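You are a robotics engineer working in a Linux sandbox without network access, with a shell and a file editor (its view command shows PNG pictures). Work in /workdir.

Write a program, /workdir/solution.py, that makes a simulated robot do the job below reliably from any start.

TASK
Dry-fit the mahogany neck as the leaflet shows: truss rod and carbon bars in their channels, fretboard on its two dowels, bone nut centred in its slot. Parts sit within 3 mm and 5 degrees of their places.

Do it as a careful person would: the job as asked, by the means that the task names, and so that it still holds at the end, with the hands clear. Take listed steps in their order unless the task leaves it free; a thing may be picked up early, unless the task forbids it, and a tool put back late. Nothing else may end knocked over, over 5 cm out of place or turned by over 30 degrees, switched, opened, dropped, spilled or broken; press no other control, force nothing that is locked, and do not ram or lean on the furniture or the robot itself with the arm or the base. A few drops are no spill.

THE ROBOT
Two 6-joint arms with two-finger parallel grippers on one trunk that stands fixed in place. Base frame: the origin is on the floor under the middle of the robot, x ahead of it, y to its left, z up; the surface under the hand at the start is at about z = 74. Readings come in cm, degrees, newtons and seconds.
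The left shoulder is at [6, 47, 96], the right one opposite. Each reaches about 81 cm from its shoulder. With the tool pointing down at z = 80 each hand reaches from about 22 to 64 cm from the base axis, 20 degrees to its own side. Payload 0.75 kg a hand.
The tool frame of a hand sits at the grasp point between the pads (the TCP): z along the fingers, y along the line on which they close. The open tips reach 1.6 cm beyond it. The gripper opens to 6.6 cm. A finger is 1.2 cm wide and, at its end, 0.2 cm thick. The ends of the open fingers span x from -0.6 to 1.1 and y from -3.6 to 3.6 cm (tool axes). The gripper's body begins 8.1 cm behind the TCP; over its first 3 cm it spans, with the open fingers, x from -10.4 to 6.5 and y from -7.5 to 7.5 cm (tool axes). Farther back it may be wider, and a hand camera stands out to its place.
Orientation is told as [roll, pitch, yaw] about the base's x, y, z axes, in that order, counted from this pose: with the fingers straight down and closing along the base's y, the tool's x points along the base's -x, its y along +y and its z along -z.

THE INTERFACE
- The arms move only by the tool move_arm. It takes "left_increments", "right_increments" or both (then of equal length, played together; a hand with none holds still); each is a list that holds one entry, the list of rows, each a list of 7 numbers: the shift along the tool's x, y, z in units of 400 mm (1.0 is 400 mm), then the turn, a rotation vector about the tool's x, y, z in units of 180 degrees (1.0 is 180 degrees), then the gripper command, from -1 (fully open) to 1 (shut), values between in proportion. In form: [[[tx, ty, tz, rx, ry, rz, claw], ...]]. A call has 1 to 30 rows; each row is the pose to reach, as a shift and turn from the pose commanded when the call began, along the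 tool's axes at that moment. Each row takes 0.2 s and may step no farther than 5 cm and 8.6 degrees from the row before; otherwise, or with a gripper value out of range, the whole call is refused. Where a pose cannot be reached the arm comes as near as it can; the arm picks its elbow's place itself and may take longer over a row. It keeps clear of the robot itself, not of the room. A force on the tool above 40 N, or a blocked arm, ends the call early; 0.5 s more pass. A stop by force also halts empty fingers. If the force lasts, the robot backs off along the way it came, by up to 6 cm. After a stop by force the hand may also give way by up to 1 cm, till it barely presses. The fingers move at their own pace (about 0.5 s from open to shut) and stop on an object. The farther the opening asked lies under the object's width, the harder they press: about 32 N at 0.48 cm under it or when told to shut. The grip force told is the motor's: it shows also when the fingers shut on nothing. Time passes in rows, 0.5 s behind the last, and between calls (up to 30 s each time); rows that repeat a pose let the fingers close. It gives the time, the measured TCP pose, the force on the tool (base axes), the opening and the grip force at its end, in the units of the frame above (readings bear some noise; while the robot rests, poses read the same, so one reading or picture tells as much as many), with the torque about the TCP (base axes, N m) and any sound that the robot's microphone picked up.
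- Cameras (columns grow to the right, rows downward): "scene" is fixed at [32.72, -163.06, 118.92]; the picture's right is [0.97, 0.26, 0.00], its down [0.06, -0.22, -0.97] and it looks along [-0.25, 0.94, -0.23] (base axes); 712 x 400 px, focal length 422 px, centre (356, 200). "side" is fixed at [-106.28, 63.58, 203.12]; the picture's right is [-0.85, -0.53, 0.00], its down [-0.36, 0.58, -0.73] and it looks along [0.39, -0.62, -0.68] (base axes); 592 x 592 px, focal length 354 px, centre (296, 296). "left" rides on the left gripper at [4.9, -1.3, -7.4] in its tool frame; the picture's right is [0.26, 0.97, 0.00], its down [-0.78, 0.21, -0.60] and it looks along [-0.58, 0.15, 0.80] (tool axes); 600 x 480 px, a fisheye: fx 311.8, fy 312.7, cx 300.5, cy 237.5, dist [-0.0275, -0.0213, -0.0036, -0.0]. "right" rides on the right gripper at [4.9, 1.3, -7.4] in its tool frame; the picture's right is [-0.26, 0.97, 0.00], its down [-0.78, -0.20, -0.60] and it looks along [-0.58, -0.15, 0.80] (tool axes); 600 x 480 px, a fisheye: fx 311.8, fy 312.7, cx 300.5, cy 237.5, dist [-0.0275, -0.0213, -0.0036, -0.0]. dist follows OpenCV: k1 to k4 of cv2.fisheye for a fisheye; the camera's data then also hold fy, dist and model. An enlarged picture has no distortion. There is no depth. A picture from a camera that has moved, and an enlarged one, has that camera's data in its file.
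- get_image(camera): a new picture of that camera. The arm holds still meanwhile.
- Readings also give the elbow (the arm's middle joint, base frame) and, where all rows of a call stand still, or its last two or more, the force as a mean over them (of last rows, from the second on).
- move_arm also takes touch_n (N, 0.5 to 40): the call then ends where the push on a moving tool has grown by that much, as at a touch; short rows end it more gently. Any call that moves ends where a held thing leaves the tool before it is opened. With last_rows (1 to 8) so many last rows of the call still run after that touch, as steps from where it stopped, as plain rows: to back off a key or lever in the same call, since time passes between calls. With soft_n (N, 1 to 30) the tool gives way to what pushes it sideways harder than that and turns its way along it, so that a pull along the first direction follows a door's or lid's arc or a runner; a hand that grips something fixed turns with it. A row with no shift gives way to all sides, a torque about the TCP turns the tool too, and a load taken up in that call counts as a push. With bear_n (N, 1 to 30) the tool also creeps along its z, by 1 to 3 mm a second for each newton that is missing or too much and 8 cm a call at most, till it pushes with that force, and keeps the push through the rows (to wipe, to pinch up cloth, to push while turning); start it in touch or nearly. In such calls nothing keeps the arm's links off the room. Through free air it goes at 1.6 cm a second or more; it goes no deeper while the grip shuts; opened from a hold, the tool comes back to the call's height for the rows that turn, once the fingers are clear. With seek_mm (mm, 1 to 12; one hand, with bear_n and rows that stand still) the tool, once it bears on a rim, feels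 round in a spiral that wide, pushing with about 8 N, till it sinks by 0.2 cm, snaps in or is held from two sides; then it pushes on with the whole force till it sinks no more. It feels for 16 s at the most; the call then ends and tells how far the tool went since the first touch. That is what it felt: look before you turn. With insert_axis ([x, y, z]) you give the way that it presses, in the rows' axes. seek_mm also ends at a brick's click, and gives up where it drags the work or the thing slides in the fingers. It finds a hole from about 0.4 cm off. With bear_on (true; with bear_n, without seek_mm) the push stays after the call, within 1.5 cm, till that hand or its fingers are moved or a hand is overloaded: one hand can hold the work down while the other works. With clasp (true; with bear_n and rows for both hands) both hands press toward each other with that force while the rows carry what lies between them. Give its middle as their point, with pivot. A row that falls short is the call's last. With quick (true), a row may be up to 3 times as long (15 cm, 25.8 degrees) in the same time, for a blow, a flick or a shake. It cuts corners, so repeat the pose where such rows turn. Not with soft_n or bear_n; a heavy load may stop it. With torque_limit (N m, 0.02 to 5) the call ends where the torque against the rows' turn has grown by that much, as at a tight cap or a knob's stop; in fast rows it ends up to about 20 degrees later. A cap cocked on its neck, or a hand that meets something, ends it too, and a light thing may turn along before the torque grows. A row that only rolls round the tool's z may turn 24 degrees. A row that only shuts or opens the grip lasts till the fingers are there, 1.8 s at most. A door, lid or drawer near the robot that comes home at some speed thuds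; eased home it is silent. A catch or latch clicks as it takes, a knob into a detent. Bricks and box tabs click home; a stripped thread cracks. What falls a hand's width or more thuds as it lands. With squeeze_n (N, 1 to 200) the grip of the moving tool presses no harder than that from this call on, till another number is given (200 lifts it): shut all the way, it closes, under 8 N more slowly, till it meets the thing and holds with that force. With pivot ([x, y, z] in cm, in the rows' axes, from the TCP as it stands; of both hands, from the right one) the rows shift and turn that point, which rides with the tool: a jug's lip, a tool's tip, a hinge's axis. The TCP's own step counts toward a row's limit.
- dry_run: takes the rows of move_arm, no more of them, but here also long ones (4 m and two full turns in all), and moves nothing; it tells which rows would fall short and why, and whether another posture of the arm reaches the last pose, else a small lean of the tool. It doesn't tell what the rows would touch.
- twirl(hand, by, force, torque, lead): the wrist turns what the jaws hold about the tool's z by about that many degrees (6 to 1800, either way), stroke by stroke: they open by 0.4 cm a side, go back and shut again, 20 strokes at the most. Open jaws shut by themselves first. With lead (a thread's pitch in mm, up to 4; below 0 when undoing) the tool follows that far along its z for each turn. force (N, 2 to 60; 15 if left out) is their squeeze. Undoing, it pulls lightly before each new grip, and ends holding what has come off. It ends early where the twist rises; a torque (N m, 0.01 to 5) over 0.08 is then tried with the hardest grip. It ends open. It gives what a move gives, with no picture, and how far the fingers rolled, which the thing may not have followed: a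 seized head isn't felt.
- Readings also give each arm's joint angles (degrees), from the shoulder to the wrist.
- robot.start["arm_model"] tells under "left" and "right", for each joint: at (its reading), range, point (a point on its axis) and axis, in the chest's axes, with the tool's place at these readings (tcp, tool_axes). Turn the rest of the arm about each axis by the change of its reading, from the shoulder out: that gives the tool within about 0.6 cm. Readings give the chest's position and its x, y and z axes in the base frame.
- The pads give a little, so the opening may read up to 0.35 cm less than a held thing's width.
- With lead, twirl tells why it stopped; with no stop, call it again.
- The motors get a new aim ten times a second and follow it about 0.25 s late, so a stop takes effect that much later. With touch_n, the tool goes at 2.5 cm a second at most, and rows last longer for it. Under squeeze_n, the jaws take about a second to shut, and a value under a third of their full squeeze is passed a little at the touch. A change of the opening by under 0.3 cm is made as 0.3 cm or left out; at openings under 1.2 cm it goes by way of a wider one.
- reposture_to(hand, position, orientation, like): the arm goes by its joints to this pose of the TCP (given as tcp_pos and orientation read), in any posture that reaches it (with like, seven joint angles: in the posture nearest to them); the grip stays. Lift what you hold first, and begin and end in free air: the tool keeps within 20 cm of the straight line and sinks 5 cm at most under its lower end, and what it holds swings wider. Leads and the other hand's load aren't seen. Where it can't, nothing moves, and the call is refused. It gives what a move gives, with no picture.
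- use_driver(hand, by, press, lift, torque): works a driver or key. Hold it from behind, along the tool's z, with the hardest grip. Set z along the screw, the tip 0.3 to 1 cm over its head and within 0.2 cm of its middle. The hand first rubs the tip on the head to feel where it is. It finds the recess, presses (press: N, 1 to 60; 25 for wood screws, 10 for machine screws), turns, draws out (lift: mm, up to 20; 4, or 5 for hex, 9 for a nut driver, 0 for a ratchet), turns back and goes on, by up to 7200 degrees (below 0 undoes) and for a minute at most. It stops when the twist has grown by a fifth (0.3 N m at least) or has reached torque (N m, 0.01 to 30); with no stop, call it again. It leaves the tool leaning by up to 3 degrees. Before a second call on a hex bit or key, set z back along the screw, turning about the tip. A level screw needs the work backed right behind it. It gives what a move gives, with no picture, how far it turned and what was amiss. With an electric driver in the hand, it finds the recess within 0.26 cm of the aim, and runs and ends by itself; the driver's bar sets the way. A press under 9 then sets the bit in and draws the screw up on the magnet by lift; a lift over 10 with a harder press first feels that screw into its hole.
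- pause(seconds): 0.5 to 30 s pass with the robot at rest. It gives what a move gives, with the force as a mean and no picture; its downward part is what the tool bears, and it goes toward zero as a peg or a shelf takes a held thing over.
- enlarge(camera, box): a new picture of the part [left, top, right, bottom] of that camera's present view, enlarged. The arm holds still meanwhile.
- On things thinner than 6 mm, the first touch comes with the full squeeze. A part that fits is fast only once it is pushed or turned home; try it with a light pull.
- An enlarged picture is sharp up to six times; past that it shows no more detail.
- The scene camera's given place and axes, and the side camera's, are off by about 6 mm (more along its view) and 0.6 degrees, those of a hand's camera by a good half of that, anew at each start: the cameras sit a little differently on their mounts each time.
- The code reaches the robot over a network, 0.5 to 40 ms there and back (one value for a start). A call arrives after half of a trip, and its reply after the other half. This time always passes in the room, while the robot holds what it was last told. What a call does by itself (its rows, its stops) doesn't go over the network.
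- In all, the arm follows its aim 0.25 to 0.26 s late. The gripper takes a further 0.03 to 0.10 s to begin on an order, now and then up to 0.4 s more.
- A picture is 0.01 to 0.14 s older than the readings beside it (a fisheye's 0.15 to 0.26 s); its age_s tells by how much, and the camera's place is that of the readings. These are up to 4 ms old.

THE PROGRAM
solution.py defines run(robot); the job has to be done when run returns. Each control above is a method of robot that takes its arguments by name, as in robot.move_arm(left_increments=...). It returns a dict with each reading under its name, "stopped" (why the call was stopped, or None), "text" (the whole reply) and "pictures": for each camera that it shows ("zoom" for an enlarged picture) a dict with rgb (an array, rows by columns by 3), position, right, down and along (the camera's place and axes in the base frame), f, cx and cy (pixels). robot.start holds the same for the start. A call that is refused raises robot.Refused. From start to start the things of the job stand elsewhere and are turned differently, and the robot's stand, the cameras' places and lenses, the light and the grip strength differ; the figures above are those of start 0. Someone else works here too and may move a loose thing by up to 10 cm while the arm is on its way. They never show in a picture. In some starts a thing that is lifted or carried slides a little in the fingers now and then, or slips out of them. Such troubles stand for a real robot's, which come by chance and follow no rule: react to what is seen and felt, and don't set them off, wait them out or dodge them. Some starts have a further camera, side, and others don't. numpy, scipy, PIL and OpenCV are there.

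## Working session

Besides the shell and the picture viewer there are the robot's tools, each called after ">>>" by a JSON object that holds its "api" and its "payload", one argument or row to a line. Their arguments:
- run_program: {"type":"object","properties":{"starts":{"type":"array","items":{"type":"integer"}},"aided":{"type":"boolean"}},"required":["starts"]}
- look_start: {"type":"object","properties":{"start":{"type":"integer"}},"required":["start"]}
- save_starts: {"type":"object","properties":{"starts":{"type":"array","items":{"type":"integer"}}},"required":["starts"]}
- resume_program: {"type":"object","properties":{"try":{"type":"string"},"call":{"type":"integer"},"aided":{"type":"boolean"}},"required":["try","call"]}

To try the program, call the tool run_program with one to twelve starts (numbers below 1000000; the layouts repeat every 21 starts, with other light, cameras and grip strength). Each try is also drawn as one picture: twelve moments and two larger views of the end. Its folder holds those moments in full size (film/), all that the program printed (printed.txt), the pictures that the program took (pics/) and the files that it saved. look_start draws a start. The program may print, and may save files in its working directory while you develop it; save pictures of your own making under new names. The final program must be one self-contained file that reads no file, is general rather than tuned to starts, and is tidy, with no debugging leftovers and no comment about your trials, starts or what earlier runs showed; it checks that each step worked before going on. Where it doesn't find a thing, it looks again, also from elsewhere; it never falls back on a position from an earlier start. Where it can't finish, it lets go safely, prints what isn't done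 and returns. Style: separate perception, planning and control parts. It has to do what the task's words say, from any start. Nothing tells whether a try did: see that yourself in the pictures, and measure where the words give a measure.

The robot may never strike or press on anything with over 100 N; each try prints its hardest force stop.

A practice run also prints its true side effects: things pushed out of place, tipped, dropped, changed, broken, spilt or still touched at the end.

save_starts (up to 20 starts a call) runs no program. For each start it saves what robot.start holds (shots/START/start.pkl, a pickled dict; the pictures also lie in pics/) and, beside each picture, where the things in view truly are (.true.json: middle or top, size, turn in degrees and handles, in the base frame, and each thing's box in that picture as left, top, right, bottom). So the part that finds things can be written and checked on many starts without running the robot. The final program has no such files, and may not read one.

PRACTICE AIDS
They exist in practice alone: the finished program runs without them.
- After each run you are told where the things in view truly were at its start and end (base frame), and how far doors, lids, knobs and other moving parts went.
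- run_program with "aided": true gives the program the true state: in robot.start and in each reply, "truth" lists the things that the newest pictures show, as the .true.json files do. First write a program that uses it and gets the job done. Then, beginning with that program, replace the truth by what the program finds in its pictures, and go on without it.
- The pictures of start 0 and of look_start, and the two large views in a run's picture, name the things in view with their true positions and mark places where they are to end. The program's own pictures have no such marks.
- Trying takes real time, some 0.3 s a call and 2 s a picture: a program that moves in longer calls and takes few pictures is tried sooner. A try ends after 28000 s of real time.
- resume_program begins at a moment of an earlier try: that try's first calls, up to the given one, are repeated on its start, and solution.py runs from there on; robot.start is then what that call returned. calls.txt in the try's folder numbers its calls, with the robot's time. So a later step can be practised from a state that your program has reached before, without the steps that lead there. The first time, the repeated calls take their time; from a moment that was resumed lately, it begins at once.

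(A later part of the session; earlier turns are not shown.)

```bash
cd /workdir; cat src/70_workshop.py
```

```text
# ======================================================================================================
# The workshop: both hands, what is known of the bench, and how that knowledge is got
# ======================================================================================================
class Workshop:
    """The two hands and what is known of the things on the bench."""
    SURVEY = (((0, 24), (0, 0)), ((-17, 27), (-11, 6)), ((-16, 8), (-12, -4)), ((-13, 18), (10, 0)),
              ((-10, -4), (0, -3)), ((9, 4), (-2, -4)), ((10, 26), (0, 8)), ((10, 16), (-14, 0)))

    def __init__(self, robot):
        self.hands = [Hand(robot, "right"), Hand(robot, "left")]
        self.hands[0].partner, self.hands[1].partner = self.hands[::-1]
        self.parts = [Part(kind) for kind in KINDS for _ in kind.goals]
        self.leaflet = leaflet_solid(np.array([(15, -35, 0), (15, 35, 0)]))
        self.stands = {}
        self.surveys = 0

    def solids(self, *without):
        """All known bodies on the bench, but for the given parts or the neck."""
        things = [(NECK, pose())] * (NECK not in without) + list(self.stands.items())
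        things += [(part.shape, part.place) for part in self.parts if part.place is not None and part not in without]
        deck = DECK.at(self.hands[0].calibration.mounting())
        return [self.leaflet, deck, *HARDWARE_TRAY, *(solid for shape, place in things for solid in shape.solids_at(place))]

    def park(self, hand):
        """Takes an empty hand up and back to its own side."""
        home, route = home_posture(hand), None
        if hand.calibration.tools and norm(hand.q - home) > 5 * DEG:
            hand.rise(max(0.1, 9 - origin(hand.tool)[2]))
            route = plan_route(hand, hand.calibration.tool(home), self.solids(), hand.partner)
        hand.follow(joint_steps(hand.q, home) if route is None else route)
        hand.grip(FULL_OPENING)

    def go(self, hand, *goals):
        """Moves a hand to the first of the tool poses that it can get to; if need be, free hands make way first."""
        for idle in (None, *(free for free in (hand.partner, hand) if not free.busy)):
            if idle:
                self.park(idle)
            routes = (plan_route(hand, goal, self.solids(hand.held), hand.partner) for goal in goals)
            route = next((route for route in routes if route is not None), None)
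            if route is not None:
                return hand.follow(route)
        self.note("noway", hand, goals)
        raise Trouble(f"there is no way for the {hand.side} hand")

    def look(self, hand, spots=()):
        """Takes a wide picture and enlargements of (spot, radius), and finds the hand's true pose from the neck."""
        other = hand.partner
        arm = gripper_solids(other.tool, other.opening)
        wide = hand.picture()
        wide.screens = arm
        views = [wide] + [hand.zoom(wide, np.array(spot, float), radius) for spot, radius in spots
                          if wide.shows(spot + np.array([0 * Z, X, -X, Y, -Y]) * radius / 3, 25).sum() > 1]
        for view in views:
            view.screens = [solid.grown(0.06) for solid in self.solids(NECK)] + arm
            view.fingers += [finger.at(inverse(view.place) @ other.tool) for finger in finger_solids(other.opening)]
        tool, doubt = hand.calibration.tool(wide.q), hand.calibration.doubt(wide.q)
        error = np.sqrt(np.trace(doubt[:3, :3]) + np.trace(doubt[3:, 3:]) * wide.eye[2] ** 2)
        fit = fit_shape(views, NECK, pose(), 4 * doubt, narrowing(0.3), origin(tool))
        if error > 0.45 or fit.quality < 0.6:
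            guess = search_neck(wide, pose(), 2 + min(2 * error, 4), np.arange(-4, 4.1, 1), (-3, 0, 3), 0.15)
            second = fit_shape(views, NECK, guess, 4 * doubt + np.diag(spread(0.5, 1) ** 2), narrowing(0.5), origin(tool))
            fit = max(fit, second, key=lambda fit: fit.quality)
        self.note("look", hand, views, fit, error)
        correction = pose()
        if fit.quality > 0.55 and fit.count > 120:
            correction, doubt = inverse(fit.place), np.linalg.inv(fit.information / 12 + np.linalg.inv(doubt))
            hand.calibration.learn(wide.q, correction @ tool, np.linalg.inv(fit.information + np.diag(spread(3, 6) ** -2)))
        for view in views:
            view.place, view.doubt, view.screens = correction @ view.place, repivoted(doubt, -origin(tool)), arm
        return views

    def note(self, *what):
        pass

    def calibrate_camera(self, hand):
        """Finds the camera's true place on the hand from the fingertips in its picture."""
        wide = hand.picture()
        tips = [hand.zoom(wide, point(hand.tool, (0.3, y, 1.0)), 1.7) for y in (-3.3, 3.3)]
        for view in tips:
            view.place, view.fingers = pose(), []
        shape = Shape([], fingertip_edges(hand.opening), fuzz=0.001)
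        for shift in sorted(itertools.product(signed(1), signed(1), signed(0.7, 1.4, 2.1)), key=norm):
            guess = shifted(inverse(hand.told_mount), np.multiply(shift, (0.45, 0.45, 1)))
            fit = fit_shape(tips, shape, guess, spread((0.4, 0.4, 0.8), 0.4), narrowing(0.6), 0 * Z)
            if fit.support > 0.85:
                hand.mount = inverse(fit.place)
                self.note("mount", twist_between(hand.told_mount, hand.mount, origin(hand.mount)), shift, fit.support)
                return True
        return False

    def sight_neck(self, hand, guesses, shift, closely):
        """Starts the hand's calibration afresh from a search for the neck; returns the fit."""
        wide, fits = hand.picture(), []
        fitted = [solid.grown(0.1) for part in self.parts if part.goal is not None for solid in part.shape.solids_at(part.goal)]
        shape = Shape(NECK.solids + fitted, NECK.edges, fuzz=NECK.fuzz)
        for guess in guesses:
            guess = search_neck(wide, guess, shift, np.arange(-15, 15.1, 1.5), (-3, 0, 3), 0.3)
            guess = search_neck(wide, guess, 3, np.arange(-2, 2.1, 0.5), (-2, -1, 0, 1, 2), 0.15)
            fits.append(fit_shape([wide], shape, guess, spread(1.5, 3), narrowing(0.6), wide.eye))
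            if fits[-1].quality > 0.75:
                break
        fit = max(fits, key=lambda fit: fit.support + fit.quality)
        if closely:
            spots = [point(fit.place, (0, y, NECK_TOP)) for y in ((13, 26) if self.end_of(hand) > 0 else (-29, -22))]
            views = [wide] + [hand.zoom(wide, spot, 7) for spot in spots]
            fit = fit_shape(views, shape, fit.place, spread(1.5, 3), narrowing(0.6), wide.eye)
        self.note("first", hand, [wide], fit)
        if fit.support > 0.55 and fit.count > 100:
            neck = inverse(hand.calibration.mounting()) @ fit.place
            seen = inverse(fit.place) @ hand.calibration.tool(wide.q)
            level = pose((*origin(neck)[:2], 74), turn(np.arctan2(neck[1, 0], neck[0, 0]), Z))
            hand.calibration = Calibration(hand.linkage, inverse(level))
            hand.calibration.learn(wide.q, seen, np.diag(spread(0.2, 0.4) ** 2))
        return fit

    def find_neck(self, hand):
        """Ties the hand's camera to its fingertips, and the arm to the neck."""
        side = np.sign(hand.linkage.shoulder[1])
        for x, y, lean in ((40, 16, 14), (44, 24, 20), (36, 8, 6), (40, 32, 12), (46, 12, 22), (30, 20, 0)):
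            hand.calibration = Calibration(hand.linkage, pose())
            tool = pose((x, side * y - 8, 98), turn(np.pi - lean * DEG, Y))
            hand.follow(joint_steps(hand.q, hand.linkage.inverse(tool)))
            hand.rest()
            if not self.calibrate_camera(hand):
                continue
            self.sight_neck(hand, [pose((53, -10, 74), turn(heading, Z)) for heading in (0, np.pi)], 24, False)
            if not hand.calibration.tools:
                continue
            self.view_from(hand, self.landmark(hand), 28 * Z)
            fit = self.sight_neck(hand, [pose()], 12, True)
            if fit.quality > 0.65 and fit.cross_count > 25:
                return
        hand.calibration = Calibration(hand.linkage, pose())
        raise Trouble("the neck was not found")

    def knows_neck(self, hand):
        """Tells whether the neck is where the hand's calibration has it."""
        if not hand.calibration.tools:
            return False
        self.view_from(hand, self.landmark(hand), 28 * Z)
        wide = hand.picture()
        wide.screens = [solid.grown(0.06) for solid in self.solids(NECK)]
        fit = fit_shape([wide], NECK, pose(), spread(0.4, 0.6), narrowing(0.5), wide.eye)
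        self.note("first", hand, [wide], fit)
        return fit.quality > 0.6 and norm(point(fit.place, self.landmark(hand)) - self.landmark(hand)) < 0.4

    def landmark(self, hand):
        return np.array([-2, 21 * self.end_of(hand) - 3, NECK_TOP])

    def end_of(self, hand):
        """+1 for the hand at the neck's head, -1 for the one at its heel."""
        return np.sign(hand.linkage.shoulder[1] * hand.calibration.base[1, 1])

    def nearer_hand(self, spot):
        return min(self.hands, key=lambda hand: norm(point(hand.calibration.mounting(), hand.linkage.shoulder) - spot))

    def view_from(self, hand, spot, offset):
        """Brings the hand's camera near to a place beside a spot, and turns it to the spot."""
        other = hand.partner
        options = viewpoints(hand, spot, self.solids(), other, [other.q])
        options.sort(key=lambda option: option[2] + norm(option[0] - spot - offset) / 3)
        hand.grip(FULL_OPENING)
        self.go(hand, *(tool for _, tool, _ in options[:5]))
        hand.rest()

    def survey(self):
        """Pictures of the whole bench, each place from several sides, and from other sides at each call."""
        views, swing = [], turn(self.surveys * 100 * DEG, Z)
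        self.surveys += 1
        for hand in self.hands:
            self.park(hand.partner)
            if not self.knows_neck(hand):
                self.find_neck(hand)
            mirror = (1, self.end_of(hand), 1)
            for place, offset in self.SURVEY:
                spot = np.array([*place, 0.0]) * mirror
                self.view_from(hand, spot, swing @ (*offset, 27) * mirror)
                views += self.look(hand, [(spot + 6 * Y, 11), (spot - 6 * Y, 11)])
        return views

    def take_stock(self):
        """Finds the stands and every part that is not seated."""
        views = self.survey()
        loose = [part for part in self.parts if part.goal is None]
        for view in views:
            view.screens = NECK.solids[:3]
        chart = Chart(views)
        self.leaflet = chart.leaflet() or self.leaflet
        chart.erase(self.leaflet)
        for shape, yaws in ((BLOCK, np.arange(0, 90, 3)), (ROD_REST, np.arange(-90, 90, 2))):
            for score, place in chart.search(shape, yaws, [0], 4, [])[:1]:
                if score > 0.55 and place[2, 3] + shape.corners[:, 2].min() < 0.35:
                    self.stands[shape] = fit_shape(near_views(views, shape, place), shape, place,
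                                                   spread((0.5, 0.5, 0.2), (0.05, 0.05, 3)), narrowing(0.4)).place
        earlier = {part: part.place for part in loose}
        for part in loose:
            part.place = None
        for kind in (BOARD_KIND, ROD_KIND, BAR_KIND, NUT_KIND, DOWEL_KIND):
            if kind is NUT_KIND:
                sticks = [carry(part.place, np.outer((-0.5, 0.5), part.shape.size * Y)) for part in self.parts
                          if part.kind in (ROD_KIND, BAR_KIND) and part.place is not None]
                for view in views:
                    view.screens = NECK.solids[:3]
                chart = Chart(views, sticks)
                chart.erase(self.leaflet)
            for part in (part for part in loose if part.kind is kind):
                part.place = self.identify(kind, chart, views, earlier[part])
                self.note("found", part)
                if kind is BOARD_KIND and BOARD_REST not in self.stands and part.place is not None:
                    self.stands[BOARD_REST] = pose(origin(part.place) * (1, 1, 0), levelled(part.place))

    def identify(self, kind, chart, views, earlier):
        """The pose of one more part of a kind, or None."""
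        solids = self.solids()
        supports = solids + [box((-40, 40), (-50, 50), (0, 1.4))] * (kind is BOARD_KIND)
        found = chart.search(kind.shape, kind.yaws, kind.tilts, 12 if kind.long else 40, solids)
        if kind is BOARD_KIND:
            found = chart.search(kind.shape, kind.yaws, kind.tilts, 4, supports) + found
        guesses = [place for score, place in found[:5] if score > 0.15]
        if earlier is not None:
            guesses += [earlier, *(goal for goal in kind.goals if norm(origin(goal) - origin(earlier)) < 2.5)]
        candidates = []
        for guess in guesses:
            for view in views:
                view.screens = solids
            fit = fit_shape(near_views(views, kind.shape, guess), kind.shape, guess, kind.doubt, narrowing(0.4))
            others = self.solids(NECK)
            if clearance(origin(fit.place), others) > 0.1 and clearance(carry(fit.place, kind.shape.wires), others) > -0.25:
                candidates.append((fit.quality * min(1, fit.count / 30) + chart.score(kind.shape, fit.place), fit))
        for merit, fit in sorted(candidates, key=lambda entry: -entry[0])[:3]:
            self.note("candidate", kind, merit, fit)
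            if not kind.long and merit > 0.5:
                fit = self.inspect(kind, fit.place)
            if fit.quality > 0.6 and merit > (0.9 if kind.long else 0.5):
                return fit.place
        return None

    def inspect(self, kind, place):
        """Fits a small part to close pictures from two sides."""
        hand = self.nearer_hand(origin(place))
        self.park(hand.partner)
        views = []
        for offset in ((-14, 0, 20), (0, 16 * self.end_of(hand), 19)):
            self.view_from(hand, origin(place), np.array(offset))
            views += self.look(hand, [(origin(place), 4)])
        for view in views:
            view.screens = self.solids()
        fit = fit_shape(views, kind.shape, place, 2 * kind.doubt, narrowing(0.7))
        self.note("inspect", hand, views, fit, kind)
        return fit if fit.count > 30 else Fit(place, fit.information)

    def pictures_of(self, worker, part, marks, slack, to_grip):
        """Fresh views of a part, the other hand's from two sides and the worker's own.

        For a part that is to be gripped, they are placed by the worker's hand rather than by the neck.
        """
        kind, observer, looks = part.kind, worker.partner, []
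        spots = [(spot, 3.5) for spot in carry(part.place, marks[:2 if kind.long else 1])]
        observer.grip(FULL_OPENING)
        for tools in best_viewpoints(observer, worker, kind.shape, part.place, marks, slack, self.solids(part)):
            with suppress(Trouble):
                self.go(observer, *tools)
                observer.rest()
                looks += [(worker.q, view) for view in self.look(observer, spots)]
        views = self.look(worker, spots + [(point(worker.tool, TIP), 3.5)] * kind.long)
        for then, view in looks:
            if worker.held is part:
                view.place = worker.tool @ inverse(worker.calibration.tool(then)) @ view.place
            view.doubt = view.doubt + to_grip * views[0].doubt
        for view in views if to_grip else ():
            view.place, view.doubt = worker.calibration.tool(view.q) @ worker.mount, np.zeros((6, 6))
        views += [view for _, view in looks]
        for view in views:
            view.screens = view.screens + self.solids(part)
        return views

    def measure(self, worker, part, marks, slack, doubt, pivot, others=(), to_grip=False):
        """Fits a part to fresh pictures: where it is thought to be, at the other poses, and where it may have slid to."""
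        kind, held = part.kind, worker.held is part
        views = self.pictures_of(worker, part, marks, slack, to_grip)
        if held:
            part.place = worker.tool @ part.hold
        fit = max((fit_shape(views, kind.shape, place, doubt, narrowing(0.5), pivot) for place in (part.place, *others)),
                  key=lambda fit: fit.merit)
        needed = fit.merit + 0.25 * abs(fit.merit) + 5
        for twist in kind.slips if held and fit.quality < 0.7 else ():
            slid = fit_shape(views, kind.shape, worker.tool @ twisted(part.hold, twist, TIP), doubt, narrowing(0.5), pivot)
            if slid.merit > max(needed, fit.merit):
                fit = slid
            if fit.quality > 0.85:
                break
        self.note("measure", worker, views, fit, part)
        if fit.quality < 0.5 or fit.count < 15:
            raise Trouble(f"the {kind.name} is not where it should be")
        part.place = fit.place
        if held:
            part.hold = inverse(worker.tool) @ part.place
```

```bash
cd /workdir; cat src/80_job.py; cat sub.py brief.sh log.sh
```

```text
# ======================================================================================================
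# The job: takes each part to its seat, and checks every step
# ======================================================================================================
class Fitter(Workshop):
    """Fits the parts in the leaflet's order."""
    TOLERANCE = 0.2
    PATIENCE = 12

    def pick(self, part, transfer):
        """Takes a part and lifts it clear."""
        hand, grasp, kind = transfer.hand, transfer.grasp, part.kind
        part.place, part.width, part.trials = transfer.start, grasp["width"], 0
        up = way_out(part.place @ grasp["tool"])
        self.go(hand, shifted(part.place @ grasp["tool"], 3.5 * up))
        hand.busy = True
        hand.grip(roomy_width(part.place @ grasp["tool"], part.width, self.solids(part)))
        marks = point(grasp["tool"], TIP) + np.outer((0, 0.2, -0.2), kind.shape.axis * kind.shape.size)
        slack = [(0.06, 0.06, 0.04), (0.1, 0.2, 0.1), (0.1, 0.2, 0.1)]
        self.measure(hand, part, marks, slack, kind.doubt, origin(part.place), to_grip=True)
        tool = part.place @ grasp["tool"]
        if finger_room(tool, part.width, self.solids(part)) < -0.1:
            raise Trouble(f"there is no room to grip the {kind.name}")
        tips = np.array([(x, side * hand.opening / 2, TIP_Z) for x in TIP_X for side in (-1, 1)])
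        above = 0.9 + part.width * abs(tool[2, 1])
        hand.glide(shifted(tool, above * up))
        hand.settle(tips, carry(tool, tips) + above * up, np.full(tips.shape, 0.1), up)
        hand.nudge(np.outer(np.linspace(0, -above, 5)[1:], up))
        hand.settle(tips, carry(tool, tips), np.tile((0.08, 0.08, 0.05), (4, 1)), up, first=0)
        slip = twist_between(inverse(grasp["tool"]), inverse(hand.tool) @ part.place, TIP) * (1, 0, 1, 0, 1, 0)
        hand.grip(0)
        hand.held, part.hold, part.home = part, twisted(inverse(grasp["tool"]), slip, TIP), part.place
        self.note("gripped", hand, part)
        self.check_grip(hand)
        hand.rise(2.5, up)
        self.check_grip(hand)

    def check_grip(self, hand):
        part = hand.held
        if not part or hand.opening < max(0.6 * part.width - 0.1, part.width - 1):
            hand.held = None
            raise Trouble(f"the {hand.side} hand has lost its part")

    def measure_held(self, hand, marks):
        self.check_grip(hand)
        part, turned = hand.held, np.kron(np.eye(2), hand.tool[:3, :3])
        part.place = hand.tool @ part.hold
        doubt = turned @ np.diag(part.kind.looseness ** 2) @ turned.T
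        self.measure(hand, part, marks, part.kind.slack, doubt, point(hand.tool, TIP))

    def release(self, hand):
        part, hand.held = hand.held, None
        part.place = hand.tool @ part.hold
        hand.grip(open_width(part.width))
        hand.rise(3.5, way_out(hand.tool))

    def marks(self, hand, kind, goal):
        """A kind's marks; of a long one, the first is at the end that the other hand sees best."""
        marks = np.array(kind.marks, float)
        if kind.long and point(goal, marks[0])[1] * self.end_of(hand) > point(goal, marks[1])[1] * self.end_of(hand):
            marks[:2] = marks[1::-1]
        return marks

    def offsets(self, part, goal, marks):
        offsets = carry(part.place, marks) - carry(goal, marks)
        self.note("offsets", part, offsets)
        return offsets

    def hover(self, hand, place, marks, height, scale):
        """Settles the held part so far above a place."""
        part = hand.held
        hand.settle(carry(part.hold, marks), carry(place, marks) + height * Z, scale * np.array(part.kind.slack))

    def line_up(self, hand, place, marks):
        """Brings the held part close above a place, till the pictures agree that it is there."""
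        part = hand.held
        height = 0.35 if part.kind.long else 0.7
        for _ in range(3):
            hand.glide(shifted(place, (height + 0.35) * Z) @ inverse(part.hold))
            self.hover(hand, place, marks, height, 3)
            expected = part.hold
            self.measure_held(hand, marks)
            if norm(carry(part.hold, marks) - carry(expected, marks)).max() < (0.45 if part.kind.long else 0.25):
                return

    def set_down(self, hand, place):
        """Lays the held part on a free place."""
        part = hand.held
        marks = self.marks(hand, part.kind, place)
        self.go(hand, shifted(place, 2 * Z) @ inverse(part.hold))
        with suppress(Trouble):
            self.measure_held(hand, marks)
        self.check_grip(hand)
        hand.glide(shifted(place, 0.9 * Z) @ inverse(part.hold))
        self.hover(hand, place, marks, 0.5, 3)
        hand.nudge(np.outer(np.arange(1, 8) * 0.1, -Z))
        self.release(hand)

    def room_to_sink(self, hand, goal):
        """How far the held part can go down to its goal before the fingers touch something."""
        part = hand.held
        grip = point(inverse(part.hold), TIP)
        drop = max(0, point(part.place, grip)[2] - point(goal, grip)[2])
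        return drop - min(drop, release_height(shifted(hand.tool, -drop * Z), part.width, self.solids(part), drop))

    def rock_in(self, hand, goal, marks, onward):
        """Rocks a part down if it has found its groove; tells whether it will drop into place when it is let go."""
        part, kind = hand.held, hand.held.kind
        self.measure_held(hand, marks)
        offsets = self.offsets(part, goal, marks)
        for _ in range(2 if offsets[0, 2] < kind.seat - 0.15 and abs(offsets[0] @ kind.across) < 0.25 else 0):
            slide = onward * (0.3 - offsets[0] @ onward) * (kind.backoff > 0)
            depth = self.room_to_sink(hand, goal) + 0.25
            hand.nudge(np.vstack([np.linspace(0, slide, 5)[1:], slide + wiggle(kind.across, depth)]))
            self.measure_held(hand, marks)
            offsets = self.offsets(part, goal, marks)
            highest = max(0.2, kind.seat / 2)
            if np.all(offsets[:2, 2] < (highest, kind.seat + 0.75 if kind.backoff else highest)):
                if abs(offsets[:2, :2]).max() < 0.25:
                    return True
        return False

    def wiggle_in(self, hand, goal):
        """Wiggles a dowel down while it gives way, and tells whether it is well in its hole. That is felt, not seen."""
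        part, last = hand.held, np.inf
        for _ in range(5):
            part.place = hand.tool @ part.hold
            height = origin(part.place)[2] - origin(goal)[2]
            self.note("felt", _l(origin(part.place) - origin(goal)))
            room = self.room_to_sink(hand, goal)
            if height > min(part.kind.seat - 0.15, last - 0.03) or room < 0.05:
                break
            hand.nudge(wiggle(part.kind.across, min(0.4, room + 0.1)))
            last = height
        return height < part.kind.seat - 0.4

    def thread_on(self, hand, goal, marks):
        """Steers the fretboard down once one of its holes is on a dowel; tells whether both have got there."""
        part, kind = hand.held, hand.held.kind
        for last in (False, False, False, True):
            self.measure_held(hand, marks)
            offsets = self.offsets(part, goal, marks)[:2]
            threaded = (offsets[:, 2] < kind.seat - 0.15) & (norm(offsets[:, :2]) < 0.25)
            if threaded.all() and offsets[:, 2].max() < kind.seat / 2:
                return True
            if last or not threaded.any():
                return False
            slide = -X * offsets[~threaded, 0].sum() / 2
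            depth = self.room_to_sink(hand, goal) + 0.1
            hand.nudge(np.vstack([np.linspace(0, slide, 3)[1:], slide + wiggle(kind.across, depth)]))

    def seat(self, hand, goal):
        """Offers the held part to its seat, one end first if it is long, till it is so far in that it can be let go."""
        part = hand.held
        kind, marks = part.kind, self.marks(hand, part.kind, goal)
        lead = point(goal, marks[0])
        along = unit(lead - point(goal, marks[1]))
        onward = Y if kind is ROD_KIND else along
        entry = twisted(goal, np.r_[kind.seat * Z - kind.backoff * onward, np.cross(Z, along) * kind.lean * DEG], lead)
        self.go(hand, shifted(entry, 1.5 * Z) @ inverse(part.hold))
        self.measure_held(hand, marks)
        for attempt in range(7):
            self.line_up(hand, entry, marks)
            aside, shifts = feeling(kind.across, attempt)
            self.hover(hand, shifted(entry, aside), marks, 0.15, 1)
            self.offsets(Part(kind, hand.tool @ part.hold), entry, marks)
            hand.nudge(shifts)
            if (self.wiggle_in(hand, goal) if kind is DOWEL_KIND else
                    self.thread_on(hand, goal, marks) if kind is BOARD_KIND else self.rock_in(hand, goal, marks, onward)):
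                return self.release(hand)
            hand.nudge(wiggle(kind.across, -1.0, 0.15)[1::2])
            hand.rise(kind.seat)
        raise Trouble(f"the {kind.name} does not go in")

    def press(self, part, mark, depth):
        """Wiggles a part down by some depth with shut fingers, above one of its marks."""
        spot = point(part.place, (*(0.9 * mark[:2]), 0)) + Z * part.shape.size[2] / 2
        hand, tool = plan_press(self.hands, spot, self.solids(part))
        self.go(hand, shifted(tool, 3 * Z))
        hand.grip(0)
        self.look(hand)
        tips = np.array([(x, 0, TIP_Z) for x in TIP_X])
        hand.glide(shifted(tool, Z))
        hand.settle(tips, carry(tool, tips) + 0.25 * Z, np.full(tips.shape, 0.07))
        down = np.outer(np.arange(1, 5) * 0.1, -Z)
        hand.nudge(np.vstack([down, down[-1] + wiggle(part.kind.across, depth, 0.45)]))
        self.note("pressed", _l(origin(hand.tool) - origin(tool)))
        hand.rise(3.5)
        hand.grip(2)
        return hand

    def confirm(self, hand, part, goal):
        """Looks whether a part that was let go sits at its goal, and presses it home if it stands proud."""
        kind = part.kind
        for extra in (0, 0.3, 0.1, 0.7, None):
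            marks, last, part.place = self.marks(hand, kind, goal), part.place, goal
            hand.busy = True
            self.measure(hand, part, marks, kind.slack, kind.doubt, origin(goal), [last])
            hand.busy = False
            offsets = self.offsets(part, goal, marks)
            if abs(offsets).max() < self.TOLERANCE:
                part.goal = goal
                return
            if extra is None or abs(offsets[:, :2]).max() > 0.45:
                break
            hand = self.press(part, marks[offsets[:2, 2].argmax()], min(offsets[:2, 2].max(), 0.6) + extra)
        raise Trouble(f"the {kind.name} is not seated")

    def stand_by(self, part):
        """Brings the hand that is nearer to a part to where it sees it."""
        hand = self.nearer_hand(origin(part.place))
        self.view_from(hand, origin(part.place), np.array([-10, 0, 20]))
        return hand

    def free_goals(self, kind):
        taken = [origin(part.goal) for part in self.parts if part.kind is kind and part.goal is not None]
        return [goal for goal in kind.goals if all(norm(origin(goal) - spot) > 0.5 for spot in taken)]

    def plan(self, part, start, goal, seat=None, limit=25.0):
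        seat = part.kind.seat if seat is None else seat
        return plan_transfer(self.hands, part.kind, start, goal, self.solids(part), seat, limit)

    def relay(self, part, goals, limit):
        """Moves a part to a place from which a goal costs less than the limit; tells whether there was one."""
        for place in itertools.islice(resting_places(part, self.stands.get(ROD_REST), self.solids(part)), 40):
            if any(self.plan(part, place, goal, limit=limit).hand for goal in goals):
                transfer = self.plan(part, part.place, place, seat=0)
                if transfer.hand:
                    self.note("plan", part, transfer)
                    self.pick(part, transfer)
                    self.set_down(transfer.hand, transfer.goal)
                    part.place, transfer.hand.busy = place, False
                    return True
        return False

    def advance(self, kind):
        """Seats one part of a kind, or makes that easier: by clearing it of small parts, or by a relay."""
        self.note("state")
        loose = [part for part in self.parts if part.goal is None and part.place is not None]
        goals = self.free_goals(kind)
        for part, goal in itertools.product((part for part in loose if part.kind is kind), goals):
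            goal = part.nearest(goal)
            if part.engages(goal):
                part.trials += 1
                return self.confirm(self.stand_by(part), part, goal)
        options = [(self.plan(part, part.place, goal), part) for part in loose if part.kind is kind for goal in goals]
        if not options:
            raise Trouble(f"the {kind.name} was not found")
        transfer, part = min(options, key=lambda option: option[0].cost)
        for small in (small for small in loose if kind.long and not small.kind.long):
            if clearance(carry(small.place, small.shape.wires), part.shape.solids_at(part.place)) < 0.3:
                if self.relay(small, small.kind.goals, 25):
                    return
        if transfer.cost > 4 and self.relay(part, goals, min(25, transfer.cost - 1.5)):
            return
        self.note("plan", part, transfer)
        if not transfer.hand:
            raise Trouble(f"the {kind.name} is out of reach")
        self.pick(part, transfer)
        self.seat(transfer.hand, transfer.goal)
        self.confirm(transfer.hand, part, transfer.goal)

    def put_back(self, hand):
        """Frees a hand: its part goes back to where it was, or else to any free place."""
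        part = hand.held
        solids = self.solids(part)
        places = (easiest_pose(hand, place, solids)
                  for place in (part.home, *resting_places(part, self.stands.get(ROD_REST), solids)))
        with suppress(Trouble):
            hand.rest()
            self.check_grip(hand)
            for place in itertools.islice((place for place in places if place is not None), 5):
                with suppress(Trouble):
                    hand.rise(1.5)
                    return self.set_down(hand, place)
                self.check_grip(hand)
            hand.push(12, 8)
            self.release(hand)

    def let_go(self):
        """Puts down what the hands hold, and takes them away."""
        for hand in self.hands:
            if hand.held:
                self.put_back(hand)
            hand.held, hand.busy = None, False
        for hand in self.hands:
            with suppress(Trouble):
                self.park(hand)

    def work(self):
        """Does the job, and takes stock anew after each setback; returns the kinds that are left undone."""
        for _ in range(self.PATIENCE):
            try:
                self.take_stock()
                for kind in KINDS:
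                    while self.free_goals(kind):
                        self.advance(kind)
                break
            except Trouble as trouble:
                print(f"Setback: {trouble}.")
            finally:
                self.let_go()
        return [kind for kind in KINDS if self.free_goals(kind)]


def run(robot):
    undone = Fitter(robot).work()
    print("Not fitted: " + ", ".join(kind.name for kind in undone) + "." if undone else "All parts are seated.")
import glob
def F(k):return glob.glob(f'/workdir/src/{k}*')[0] if k[0].isdigit() else '/workdir/'+k
def sub(k,a,b,n=1):
    f=F(k);s=open(f).read();assert a in s,(f,a);open(f,'w').write(s.replace(a,b,n))
def cut(k,a,b,new):
    "replace from marker a up to (not including) marker b; b=None -> end"
    f=F(k);s=open(f).read();i=s.index(a);j=len(s) if b is None else s.index(b,i+1);open(f,'w').write(s[:i]+new+s[j:])
def add(k,new):open(F(k),'a').write(new)
#!/bin/bash
# brief.sh run start : one line per step
grep -E "plan|OFFS|Setb|HALT|NOWAY|gripped|None|Trace|Error|END|seated|Not fit" runs/$1_start$2/out.txt | sed -E 's/^\[ *([0-9]+) c([0-9]+) [0-9]+s\] OFFSETS/ o\1/; s/^\[.*\] gripped/ g/' | cut -c1-${3:-175} | awk '/^ [og]/{printf "%s",$0;next}{printf "\n%s\n",$0}' | grep -v '^$'
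#!/bin/bash
# log.sh run start [from-pattern] [width]
sed -n "/${3:-plan}/,\$p" runs/$1_start$2/out.txt | grep -v "  look " | cut -c1-${4:-170}
```

```bash
cd /workdir; ls runs | tail -12; ./log.sh 028 10 plan 220 | head -60; cat exp/probe.py; cat exp/stiff.py
```

```text
024_start10
024_start13
024_start3
025_start3
026_start3
027_start10
027_start13
027_start3
028_start10
028_start13
029_start0
029_start5
[ 46 c138 166s] plan dowel right cost 0.3 tip [0 0 0.3] z [0 0 -1] y [1 0 0] q [47 49 70 2 62 -128] [3 32 99 2 50 -55] to (1.25 -29.21 2.80) y150.0
[ 50 c153 187s] measure dowel sup 0.73/154 x 0.89/64 (-6.24 7.52 0.86) y-91.4 p0.2 r0.0 d [-0.04 0.02 -0.01][0.1 -0.3 0.5] w 2.21 T[-6.2 7.5 0.9] y48 t0
      land 9/-1 9/-3      land 9/-1 17/24 5/-6 8/-16 5/-2
[ 51 c161 194s] gripped 0.46 33N
[ 55 c174 214s] measure dowel sup 0.83/63 x 0.79/38 (0.75 -29.00 5.28) y150.1 p-1.0 r-0.7 d [-0.06 -0.11 0.09][0.5 -0.3 0] w 0.46 T[0.8 -29 5.3] y-71 t1
      land 27/-21 51/-39 15/-23 7/-7
[ 59 c188 230s] measure dowel sup 0.67/69 x 0.55/38 (1.19 -29.08 4.68) y150.0 p-0.1 r0.2 d [-0.02 0 -0.02][0.1 0.1 0] w 0.46 T[1.2 -29.1 4.7] y-71 t1
      land 13/-53 12/7 8/-13 8/-13 8/1 8/11 20/-7 9/2 11/-11 6/-1 6/-2
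[ 60 c198 246s] hover [-0.05 0.01 0.17] [-0.06 0.01 0.17]
[ 60 c199 247s] start [-0.03 0.02 1.11]
[ 60 c200 252s] start [-0.03 -0.01 0.86]
[ 60 c214 264s] probe None [-0.09 0.03 0.92] 0.93 0.92 0.86 0.85 0.75 0.63 0.44 0.31 [0.05 -0.02 0.31]
[ 60 c226 275s] probe 0 [-0.14 0 0.93] 0.94 0.81 0.58 0.36 0.35 0.34 [0.11 0 0.34]
[ 60 c240 287s] probe 180 [-0.21 0.01 1.38] 1.38 1.37 1.33 1.25 1.14 0.75 0.45 0.38 [-0.07 0.01 0.38]
[ 60 c253 300s] probe 90 [-0.26 0.02 1.21] 1.23 1.23 1.23 0.95 0.68 0.43 0.42 [0.03 0.01 0.42]
[ 60 c267 312s] probe 270 [-0.2 0.02 1.02] 1.03 1.04 1.03 1.01 0.80 0.53 0.44 0.44 [0.02 -0.02 0.44]
[ 60 c280 325s] probe 45 [-0.22 -0.03 1.19] 1.21 1.19 1.16 0.83 0.53 0.47 0.47 [0.05 -0.01 0.47]
[ 60 c294 337s] probe 225 [-0.22 0.01 1.22] 1.21 1.19 1.13 1.09 1.01 0.75 0.47 0.47 [-0.09 -0.05 0.47]
[ 60 c307 349s] probe 135 [-0.23 -0.05 1.02] 1.04 1.02 0.97 0.88 0.73 0.51 0.50 [-0.11 -0.04 0.5]
[ 60 c320 361s] probe 315 [-0.22 -0.02 1.46] 1.50 1.33 1.18 0.82 0.58 0.52 0.49 [0.06 -0.05 0.49]
[ 60 c333 372s] probe None [-0.17 -0.03 1.23] 1.20 1.12 1.11 1.02 0.80 0.53 0.51 [0.04 -0.06 0.51]
[ 61 c333 372s] felt [0.04 -0.06 0.51]
[ 62 c334 376s] felt [0.08 -0.08 0.45]
[ 63 c335 380s] felt [0.13 -0.04 0.25]
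[ 64 c336 384s] felt [0.13 -0.04 0.06]
[ 68 c348 392s] measure dowel sup 0.99/74 x 1.00/36 (1.33 -29.13 2.89) y149.3 p0.4 r2.6 d [0.08 0.08 0.09][-1.6 -2 -0.7] w 1.56 T[1.3 -29.2 2.8] y-75 t4
[ 69 c348 392s] OFFSETS [0.11 0.06 0.09] [0.05 0.11 0.09]
[ 70 c348 392s] plan dowel left cost 0.8 tip [0 -0.22 0.43] z [0 -0.5 -0.87] y [1 0 0] q [-30 36 103 -43 52 121] [-47 55 59 -4 37 2] to (1.25 13.15 2.80) y40.0
[ 74 c363 406s] measure dowel sup 0.97/181 x 0.98/60 (-11.97 31.90 0.83) y-33.9 p0.4 r0.2 d [0.05 -0.01 -0.06][0.2 -0.2 0.5] w 3.41 T[-12 31.8 0.9] y241 t0
      land 23/3 13/-16 15/-5 16/-17 13/11      land 13/4 23/25 4/-5
[ 75 c372 413s] gripped 0.43 33N
[ 79 c386 433s] measure dowel sup 0.80/105 x 0.87/38 (1.32 13.39 5.21) y40.2 p0.8 r-0.6 d [0.05 -0.04 0.06][0.2 0 -0.1] w 0.46 T[1.3 13.4 5.2] y-39 t1
      land 8/-47 19/-68 9/-1
[ 83 c399 446s] measure dowel sup 0.95/102 x 0.95/38 (1.06 13.29 4.51) y40.1 p-0.9 r0.2 d [-0.04 0.03 0.03][-0.6 -0.2 -0.1] w 0.46 T[1.1 13.3 4.5] y-39 t1
      land 20/-36 7/-9 11/9 19/-30 10/13 7/25 7/10 11/-2 10/-17 8/-12 16/-5 21/55 16/-31 12/-21 11/-17
[ 84 c413 467s] hover [0.11 -0.06 0.32] [0.09 -0.03 0.32]
[ 84 c414 468s] start [0.11 -0.04 1.25]
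[ 84 c415 472s] start [0.21 -0.12 1.27]
      land 34/-47 107/-201 10/11
[ 88 c430 490s] measure dowel sup 0.76/84 x 0.76/38 (1.32 13.30 4.27) y39.6 p-4.5 r-0.1 d [0.13 -0.13 0.03][-2.2 -1.9 0.1] w 0.46 T[1.3 13.4 4.2] y-38 t11
      land 21/-12 25/4 18/-8 16/3 19/-53 17/15 15/7 16/16 18/25 7/7 15/-13 11/-19 11/4
[ 89 c442 508s] hover [-0.01 0 0.11] [-0.11 0.11 0.11]
[ 89 c443 509s] start [-0.03 0.02 1.23]
[ 89 c444 514s] start [0.19 -0.19 1.25]
      land 19/8 64/-43 22/-11 15/-12 9/-7
[ 93 c461 541s] measure dowel sup 0.68/87 x 0.70/40 (1.27 13.34 4.53) y39.8 p-3.3 r-0.3 d [0.05 -0.09 0.06][-2.4 -2.4 0.1] w 0.46 T[1.3 13.4 4.4] y-37 t15
      land 22/-38 17/-14 10/12 8/6
[ 94 c464 548s] hover [-0.01 -0.01 0.09] [-0.08 0.06 0.09]
[ 94 c465 549s] start [0.05 -0.1 1.25]
[ 94 c466 554s] start [0.28 -0.3 1.31]
      land 13/-41 35/-6 35/-50 19/-5 2/7
[ 98 c485 578s] measure dowel sup 0.77/90 x 0.70/40 (1.34 13.29 4.29) y39.7 p-2.3 r-0.9 d [0.03 -0.04 -0.04][-1.3 -2.1 0] w 0.46 T[1.3 13.4 4.3] y-37 t12
      land 16/-14 11/-55 15/-11 15/20 14/9 9/-9 21/16 8/1 9/-18
[ 99 c493 590s] hover [-0.01 0.04 0.33] [-0.08 0.09 0.33]
[ 99 c494 591s] start [-0.08 0.11 1.18]
[ 99 c495 595s] start [0.07 -0.1 1.21]
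      land 32/-27 11/-12 10/-48 11/13
[103 c511 615s] measure dowel sup 0.75/91 x 0.82/38 (1.24 13.27 4.45) y40.1 p-3.3 r-0.7 d [0.08 -0.11 0.07][-1.6 -2.9 0.1] w 0.46 T[1.2 13.3 4.4] y-37 t19
      land 15/-30 22/-21 21/-34 20/31 20/0 14/-11 12/12 6/11 6/-20
[104 c519 626s] hover [0.04 -0.01 0.35] [-0.05 0.06 0.34]
_fg=Fitter.free_goals
Fitter.free_goals=lambda s,k:_fg(s,k) if k is DOWEL_KIND else []
Fitter.PATIENCE=1
_fe=feeling
def feeling(across,attempt):return 0*Z,np.outer(np.arange(1,5)*.1,-Z)
_wi=Fitter.wiggle_in
def _probe(self,hand,goal):
    part=hand.held
    off=lambda:origin(hand.tool@part.hold)-origin(goal)
    _say('start',_l(off()))
    if off()[2]>1.05:
        hand.nudge(wiggle((0,0,0),.1))
        _say('start',_l(off()))
        if off()[2]>1.05:return False
    c0=hand.command.copy();M=hand.calibration.mounting()[:3,:3]
    for a in (None,0,180,90,270,45,225,135,315,None):
        d=0*Z if a is None else turn(a*DEG,Z)@X*.45
        # come up to a depth of 0.2
        for _ in range(5):
            if off()[2]>.92:break
            hand.nudge(np.outer((.5,1),Z*min(.5,1.05-off()[2])))
        aim=hand.command.copy();dd=(origin(c0)-origin(aim))@M.T*(1,1,0)
        hand.nudge([dd,dd+d/2,dd+d]);out=[_l(off())]
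        for k in range(8):
            z=off()[2];hand.nudge(np.outer((.33,.67,1),-.3*Z));out.append('%.2f'%off()[2])
            if off()[2]<.15 or (k>4 and z-off()[2]<.04):break
        _say('probe',a,*out,_l(off()))
    return _wi(self,hand,goal)
Fitter.wiggle_in=_probe
def run(robot):
    W=Workshop(robot);h=W.hands[1];W.park(W.hands[0]);W.find_neck(h);W.leaflet=leaflet_solid(np.array([(25,-35,0),(25,35,0)]))
    LOG=[];rd=Hand.read
    def read(s,r):
        rd(s,r)
        if s is h:LOG.append((h.linkage.inverse(h.command),h.q.copy(),np.r_[r['left_ft_force'],r['left_torque']]))
    Hand.read=read
    for spot,yaw,pitch in(((-8,33,0),0,0),((-8,33,0),0,35),((-8,33,0),90,35),((-8,33,0),90,-30),((6.5,33,0),0,-35)):
        R=turn(yaw*DEG,Z)@POINTING_DOWN@turn(pitch*DEG,Y)
        if not np.isfinite(strain(h.calibration.joints(pose(spot,R)))):R=turn(np.pi,Z)@turn(yaw*DEG,Z)@POINTING_DOWN@turn(-pitch*DEG,Y)
        tool=pose(spot-R@TIP,R)
        try:
            W.go(h,shifted(tool,3*Z));h.grip(0);h.glide(shifted(tool,.6*Z))
            for k in range(5):h.nudge([-.2*Z,-.4*Z,-.4*Z])
            for d in(X,-X,-X,X,Y,-Y,-Y,Y):h.nudge([.25*d,.5*d,.5*d])
            h.rise(4)
        except Trouble as e:print(e);h.rise(4)
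    pickle.dump((LOG,robot.start),open('stiff.pkl','wb'))
```

```bash
cd /workdir; ls runs/028_start10 runs/028_start10/dbg | head -50; sed -n '398,415p' runs/028_start10/calls.txt | cut -c1-400; ls exp
```

```text
runs/028_start10:
calls.txt
dbg
film
film.png
out.txt
pics
printed.txt
solution.py

runs/028_start10/dbg:
034.pkl
039.pkl
044.pkl
050.pkl
055.pkl
059.pkl
068.pkl
074.pkl
079.pkl
083.pkl
088.pkl
093.pkl
098.pkl
103.pkl
109.pkl
116.pkl
start.pkl
state_138.pkl
state_348.pkl
398 550.8 s get_image
399 550.8 s enlarge
400 553.2 s move_arm
401 555.3 s move_arm
402 557.4 s move_arm
403 559.5 s move_arm
404 561.6 s move_arm
405 563.7 s move_arm
406 565.8 s move_arm
407 568.0 s move_arm
408 570.1 s move_arm
409 572.2 s move_arm
410 574.3 s move_arm
411 576.4 s move_arm
412 578.5 s move_arm
413 580.6 s move_arm
414 581.9 s move_arm
415 587.2 s move_arm
arm_fit.py
ba.pkl
ba.py
base.py
cal.py
dow.py
dow2.py
dow3.py
dry.py
e1.py
e10.py
e2.py
e20.py
e3.py
e4.py
e5.py
e6.py
e7.py
e8.py
e9.py
fing.pkl
fing.py
geo.py
infl.py
lay.py
layouts.json
m1.py
mklay.py
nut.py
probe.py
skip.py
stiff.py
stiff2.py
vis.py
```

```bash
cd /workdir; grep -il "dither\|decay" exp/*.py; for f in exp/e6.py exp/e7.py exp/e8.py exp/e9.py exp/e10.py exp/e20.py; do echo "== $f"; head -c 1500 $f; done
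```

```text
exp/e4.py
== exp/e6.py
import sys;sys.stdout=open('out.txt','w',buffering=1)
def est(a):
    q=a.q.copy();W=np.r_[[1/.008]*3,[1/np.radians(.045)]*3];w=1/np.radians(.045)
    for _ in range(2):
        F,J=a.kin.fk(q,True);e=np.r_[a.T[:3,3]-F[:3,3],rv(a.T[:3,:3]@F[:3,:3].T)]
        q+=np.linalg.lstsq(np.vstack([J*W[:,None],np.eye(6)*w]),np.r_[e*W,(a.q-q)*w],rcond=None)[0]
    return q
def run(robot):
    R=Arm(robot,'right')
    T=tilted([52,-24,86],90,10,'right',90);jgo(R,T,hold=3);q0=R.qc.copy();fk=R.kin.fk;rad=np.radians;deg=np.degrees
    D=[]
    def step(d,n=1):
        R.send([fk(q0+rad(d))]*n);D.append(np.r_[d*np.ones(6),deg(est(R)-q0),R.F,R.last['t']])
    for d in np.r_[np.arange(0,2,.05),np.arange(2,-1,-.05),np.arange(-1,2,.1),np.arange(2,-1,-.1)]:step(d)
    for j in(0,2,4,5):
        for i in range(3):step(np.zeros(6))
        for d in np.r_[np.arange(0,1.2,.06),np.arange(1.2,-.6,-.06)]:step(np.eye(6)[j]*d)
    np.save('D.npy',D)
    r=robot.reposture_to(hand='right',position=[50,-24,88],orientation=[0,0,90]);print(r['text']);R.read(r)
    R.cmd=pose([50,-24,88],rpy(0,0,90));print(deg(R.kin.ik(R.cmd,R.q)-est(R)))
    r=robot.pause(seconds=1);print(r['text'])
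== exp/e7.py
import sys;sys.stdout=open('out.txt','w',buffering=1)
def est(a):
    q=a.q.copy();W=np.r_[[1/.008]*3,[1/np.radians(.045)]*3];w=1/np.radians(.045)
    for _ in range(2):
        F,J=a.kin.fk(q,True);e=np.r_[a.T[:3,3]-F[:3,3],rv(a.T[:3,:3]@F[:3,:3].T)]
        q+=np.linalg.lstsq(np.vstack([J*W[:,None],np.eye(6)*w]),np.r_[e*W,(a.q-q)*w],rcond=None)[0]
    return q
def run(robot):
    R=Arm(robot,'right')
    T=tilted([52,-24,86],90,10,'right',90);jgo(R,T,hold=3);q0=R.qc.copy();fk=R.kin.fk;rad=np.radians;deg=np.degrees
    D=[]
    def rec(d):
        q=est(R);F,J=fk(q,True);tau=J.T@np.r_[np.array(R.F)/100,R.last['right_torque']]
        D.append(np.r_[d*np.ones(6),deg(q-q0),tau,deg(R.q-q0),R.T[:3,3]-T[:3,3],deg(rv(R.T[:3,:3]@T[:3,:3].T))])
    up=lambda h:pose(T[:3,3]+[0,0,h],T[:3,:3])
    for i in range(20):R.send([T]*4);rec(0)
    for i in range(20):R.send([up(1.5)]*2+[up(1),up(.5)]+[T]*4);rec(0)
    for i in range(20):R.send([up(1.5)]*2+[up(h) for h in np.linspace(1.4,0,15)]+[T]*4);rec(0)
    for i in range(20):
        R.send([fk(q0+rad(np.eye(6)[5]*(i%2)))]*4);rec(np.eye(6)[5]*(i%2))
    for i in range(20):
        R.send([fk(q0+rad(np.eye(6)[1]*(i%2)*-.7))]*4);rec(np.eye(6)[1]*(i%2)*-.7)
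    for i in range(20):
        R.send([fk(q0+rad(np.eye(6)[0]*(i%2)*.2))]*4);rec(np.eye(6)[0]*(i%2)*.2)
    for i in range(20):
        R.send([fk(q0+rad(np.eye(6)[0]*(i%2)*.05))]*4);rec(np.eye(6)[0]*(i%2)*.05)
    for i in range(20):
        R.send([fk(q0+rad(np.eye(6)[4]*(i%2)*.6))]*4)== exp/e8.py
def run(robot):
    h=Hand(robot,'right');L=h.linkage;R0=np.diag([-1.,1,-1])
    print('start miss',tw(twist_between(h.command,frame(np.array(robot.start['arm_model']['right']['tcp'])+robot.start['chest position'],*robot.start['arm_model']['right']['tool_axes']),origin(h.command))))
    for P,pitch in(([52,-24,84],10),([36,-26,84],10),([58,-4,84],35)):
        R=turn(pitch*DEG,X)@turn(np.pi/2,Z)@R0 if pitch<30 else turn(.69,Z)@turn(-pitch*DEG,Y)@R0
        G=pose(P,R);q=L.inverse(G);print(P,q/DEG)
        h.follow(np.linspace(h.q,L.inverse(shifted(G,3*Z)),14))
        up=lambda z:L.inverse(shifted(G,z*Z))
        for mode in('joint','jointoff','cart'):
            E=[];E2=[]
            for i in range(12):
                if mode=='joint':h.follow(np.array([up(z) for z in(.6,1.2,1.2,.8,.4,.2,0)]),.7 if i<3 else .3)
                if mode=='jointoff':
                    off=np.array([.4,0,.3,.4,0,.5])*DEG
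                    h.follow(np.array([up(z)-off*k for z,k in((.6,.5),(1.2,1),(1.2,1),(.8,.5),(.4,.1),(.2,0),(0,0))]),.7 if i<3 else .3)
                if mode=='cart':
                    if i==0:C=h.command
                    h.send([shifted(C,z*Z+k*np.cross(Z,unit(origin(G)-L.shoulder))) for z,k in((1.2,-.3),(2.4,-.6),(2.4,-.6),(1.6,-.3),(.8,0),(.4,0),(.2,0),(0,0))])
                e=tw(twist_between(G,L.forward(h.q),origin(G)));E.append(e)
                if mode=='cart':C=shifted(C,-e[:3]*.3)
                if i%2:
                    q0=h.q;h.send([shifted(h.comma== exp/e9.py
def run(robot):
    h=Hand(robot,'right');L=h.linkage;R0=np.diag([-1.,1,-1]);rng=np.random.default_rng(0)
    G=pose([48,-24,86],turn(10*DEG,X)@turn(np.pi/2,Z)@R0);q=L.inverse(G)
    def home(tag):
        h.send([L.forward(q-3*DEG)]*2+[L.forward(q-DEG),G,G]);a=(q-h.q)/DEG
        h.send([L.forward(q+3*DEG)]*2+[L.forward(q+DEG),G,G]);b=(q-h.q)/DEG
        print(tag,'bias',(a+b)/2,'fric',(a-b)/2)
    for i in range(4):home('base')
    for k in range(3):
        for i in range(30):h.send([twisted(G,rng.normal(size=6)*spread(.3,.6),origin(G))])
        home('small')
    for k in range(3):
        for i in range(30):h.send([twisted(G,rng.normal(size=6)*spread(.3,0),origin(G))])
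        home('trans')
    for k in range(3):
        for i in range(10):h.send([twisted(G,rng.normal(size=6)*spread((3,3,1),(5,5,30)),origin(G))])
        home('big')
    for k in range(3):
        for i in range(10):h.send([G],[[-1,1,.5][i%3]])
        home('grip')
    print(robot.dry_run(right_increments=[[[0,0,0,0,0,0,-1]]])['text'])
== exp/e10.py
def run(robot):
    shop=Workshop(robot);V=shop.survey()
    pickle.dump(dict(views=[vars(v)|dict(screens=[],fingers=[f.corners for f in v.fingers]) for v in V],
        cal=[{k:v for k,v in vars(h.calibration).items() if k!='linkage'} for h in shop.hands],mounts=[h.mount for h in shop.hands],
        start={k:v for k,v in robot.start.items()}),open('survey.pkl','wb'))
    for h in shop.hands:print(h.calibration.values[:3],h.calibration.values[3:12]/DEG,h.calibration.values[12:16]/DEG*40,tw(h.calibration.values[16:]))
== exp/e20.py
# insertion experiment: rod or bar, pecks and sweeps
def _run(robot):
    F=Fitter(robot);F.take_stock()
    st=int(os.getcwd().split('start')[-1]);kind=ROD_KIND if st<21 else BAR_KIND
    part=next(p for p in F.parts if p.kind is kind);goal=kind.goals[0]
    T=plan_transfer(F.hands,kind,part.place,goal,F.solids(part),kind.seat);F.note('plan',part,T)
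    F.pick(part,T);hand=T.hand;goal=T.goal;marks=F.marks(hand,kind,goal);slack=np.array(kind.slack)
    lead=point(goal,marks[0]);along=unit(lead-point(goal,marks[1]))
    entry=twisted(goal,np.r_[kind.seat*Z-(0.3 if kind is BAR_KIND else 0)*along-(0.2 if kind is ROD_KIND else 0)*Y,np.cross(Z,along)*2.5*DEG],lead)
    F.go(hand,shifted(entry,1.3*Z)@inverse(part.hold))
    F.measure_held(hand,marks)
    def rep(t):_say(t,'readings',(carry(hand.tool@part.hold,marks)-carry(goal,marks)-kind.seat*Z).round(2).tolist(),'tip',point(hand.tool,TIP))
    for trial,(off,sweep) in enumerate([(0,0),(0.25,-1),(-0.25,1),(0,0),(0.15,-1),(-0.15,1),(0.08,0),(-0.08,0)]):
        hand.glide(shifted(entry,0.5*Z)@inverse(part.hold))
        hand.settle(carry(part.hold,marks),carry(entry,marks)+0.3*Z,slack*3)
        F.measure_held(hand,marks)
        hand.settle(carry(part.hold,marks),carry(entry,marks)+0.15*Z+off*X,slack)
        rep(f'TRIAL {trial} {off} {sweep} hover')
        if sweep:
            hand.nudge(np.outer((0.1,0.2,0.3,0.4),-Z));rep('down')
            t=np.arange(1,13)/12
            hand.nudge(np.outer(t,sweep*X*1.0-0.3*Z));rep('swept'
```

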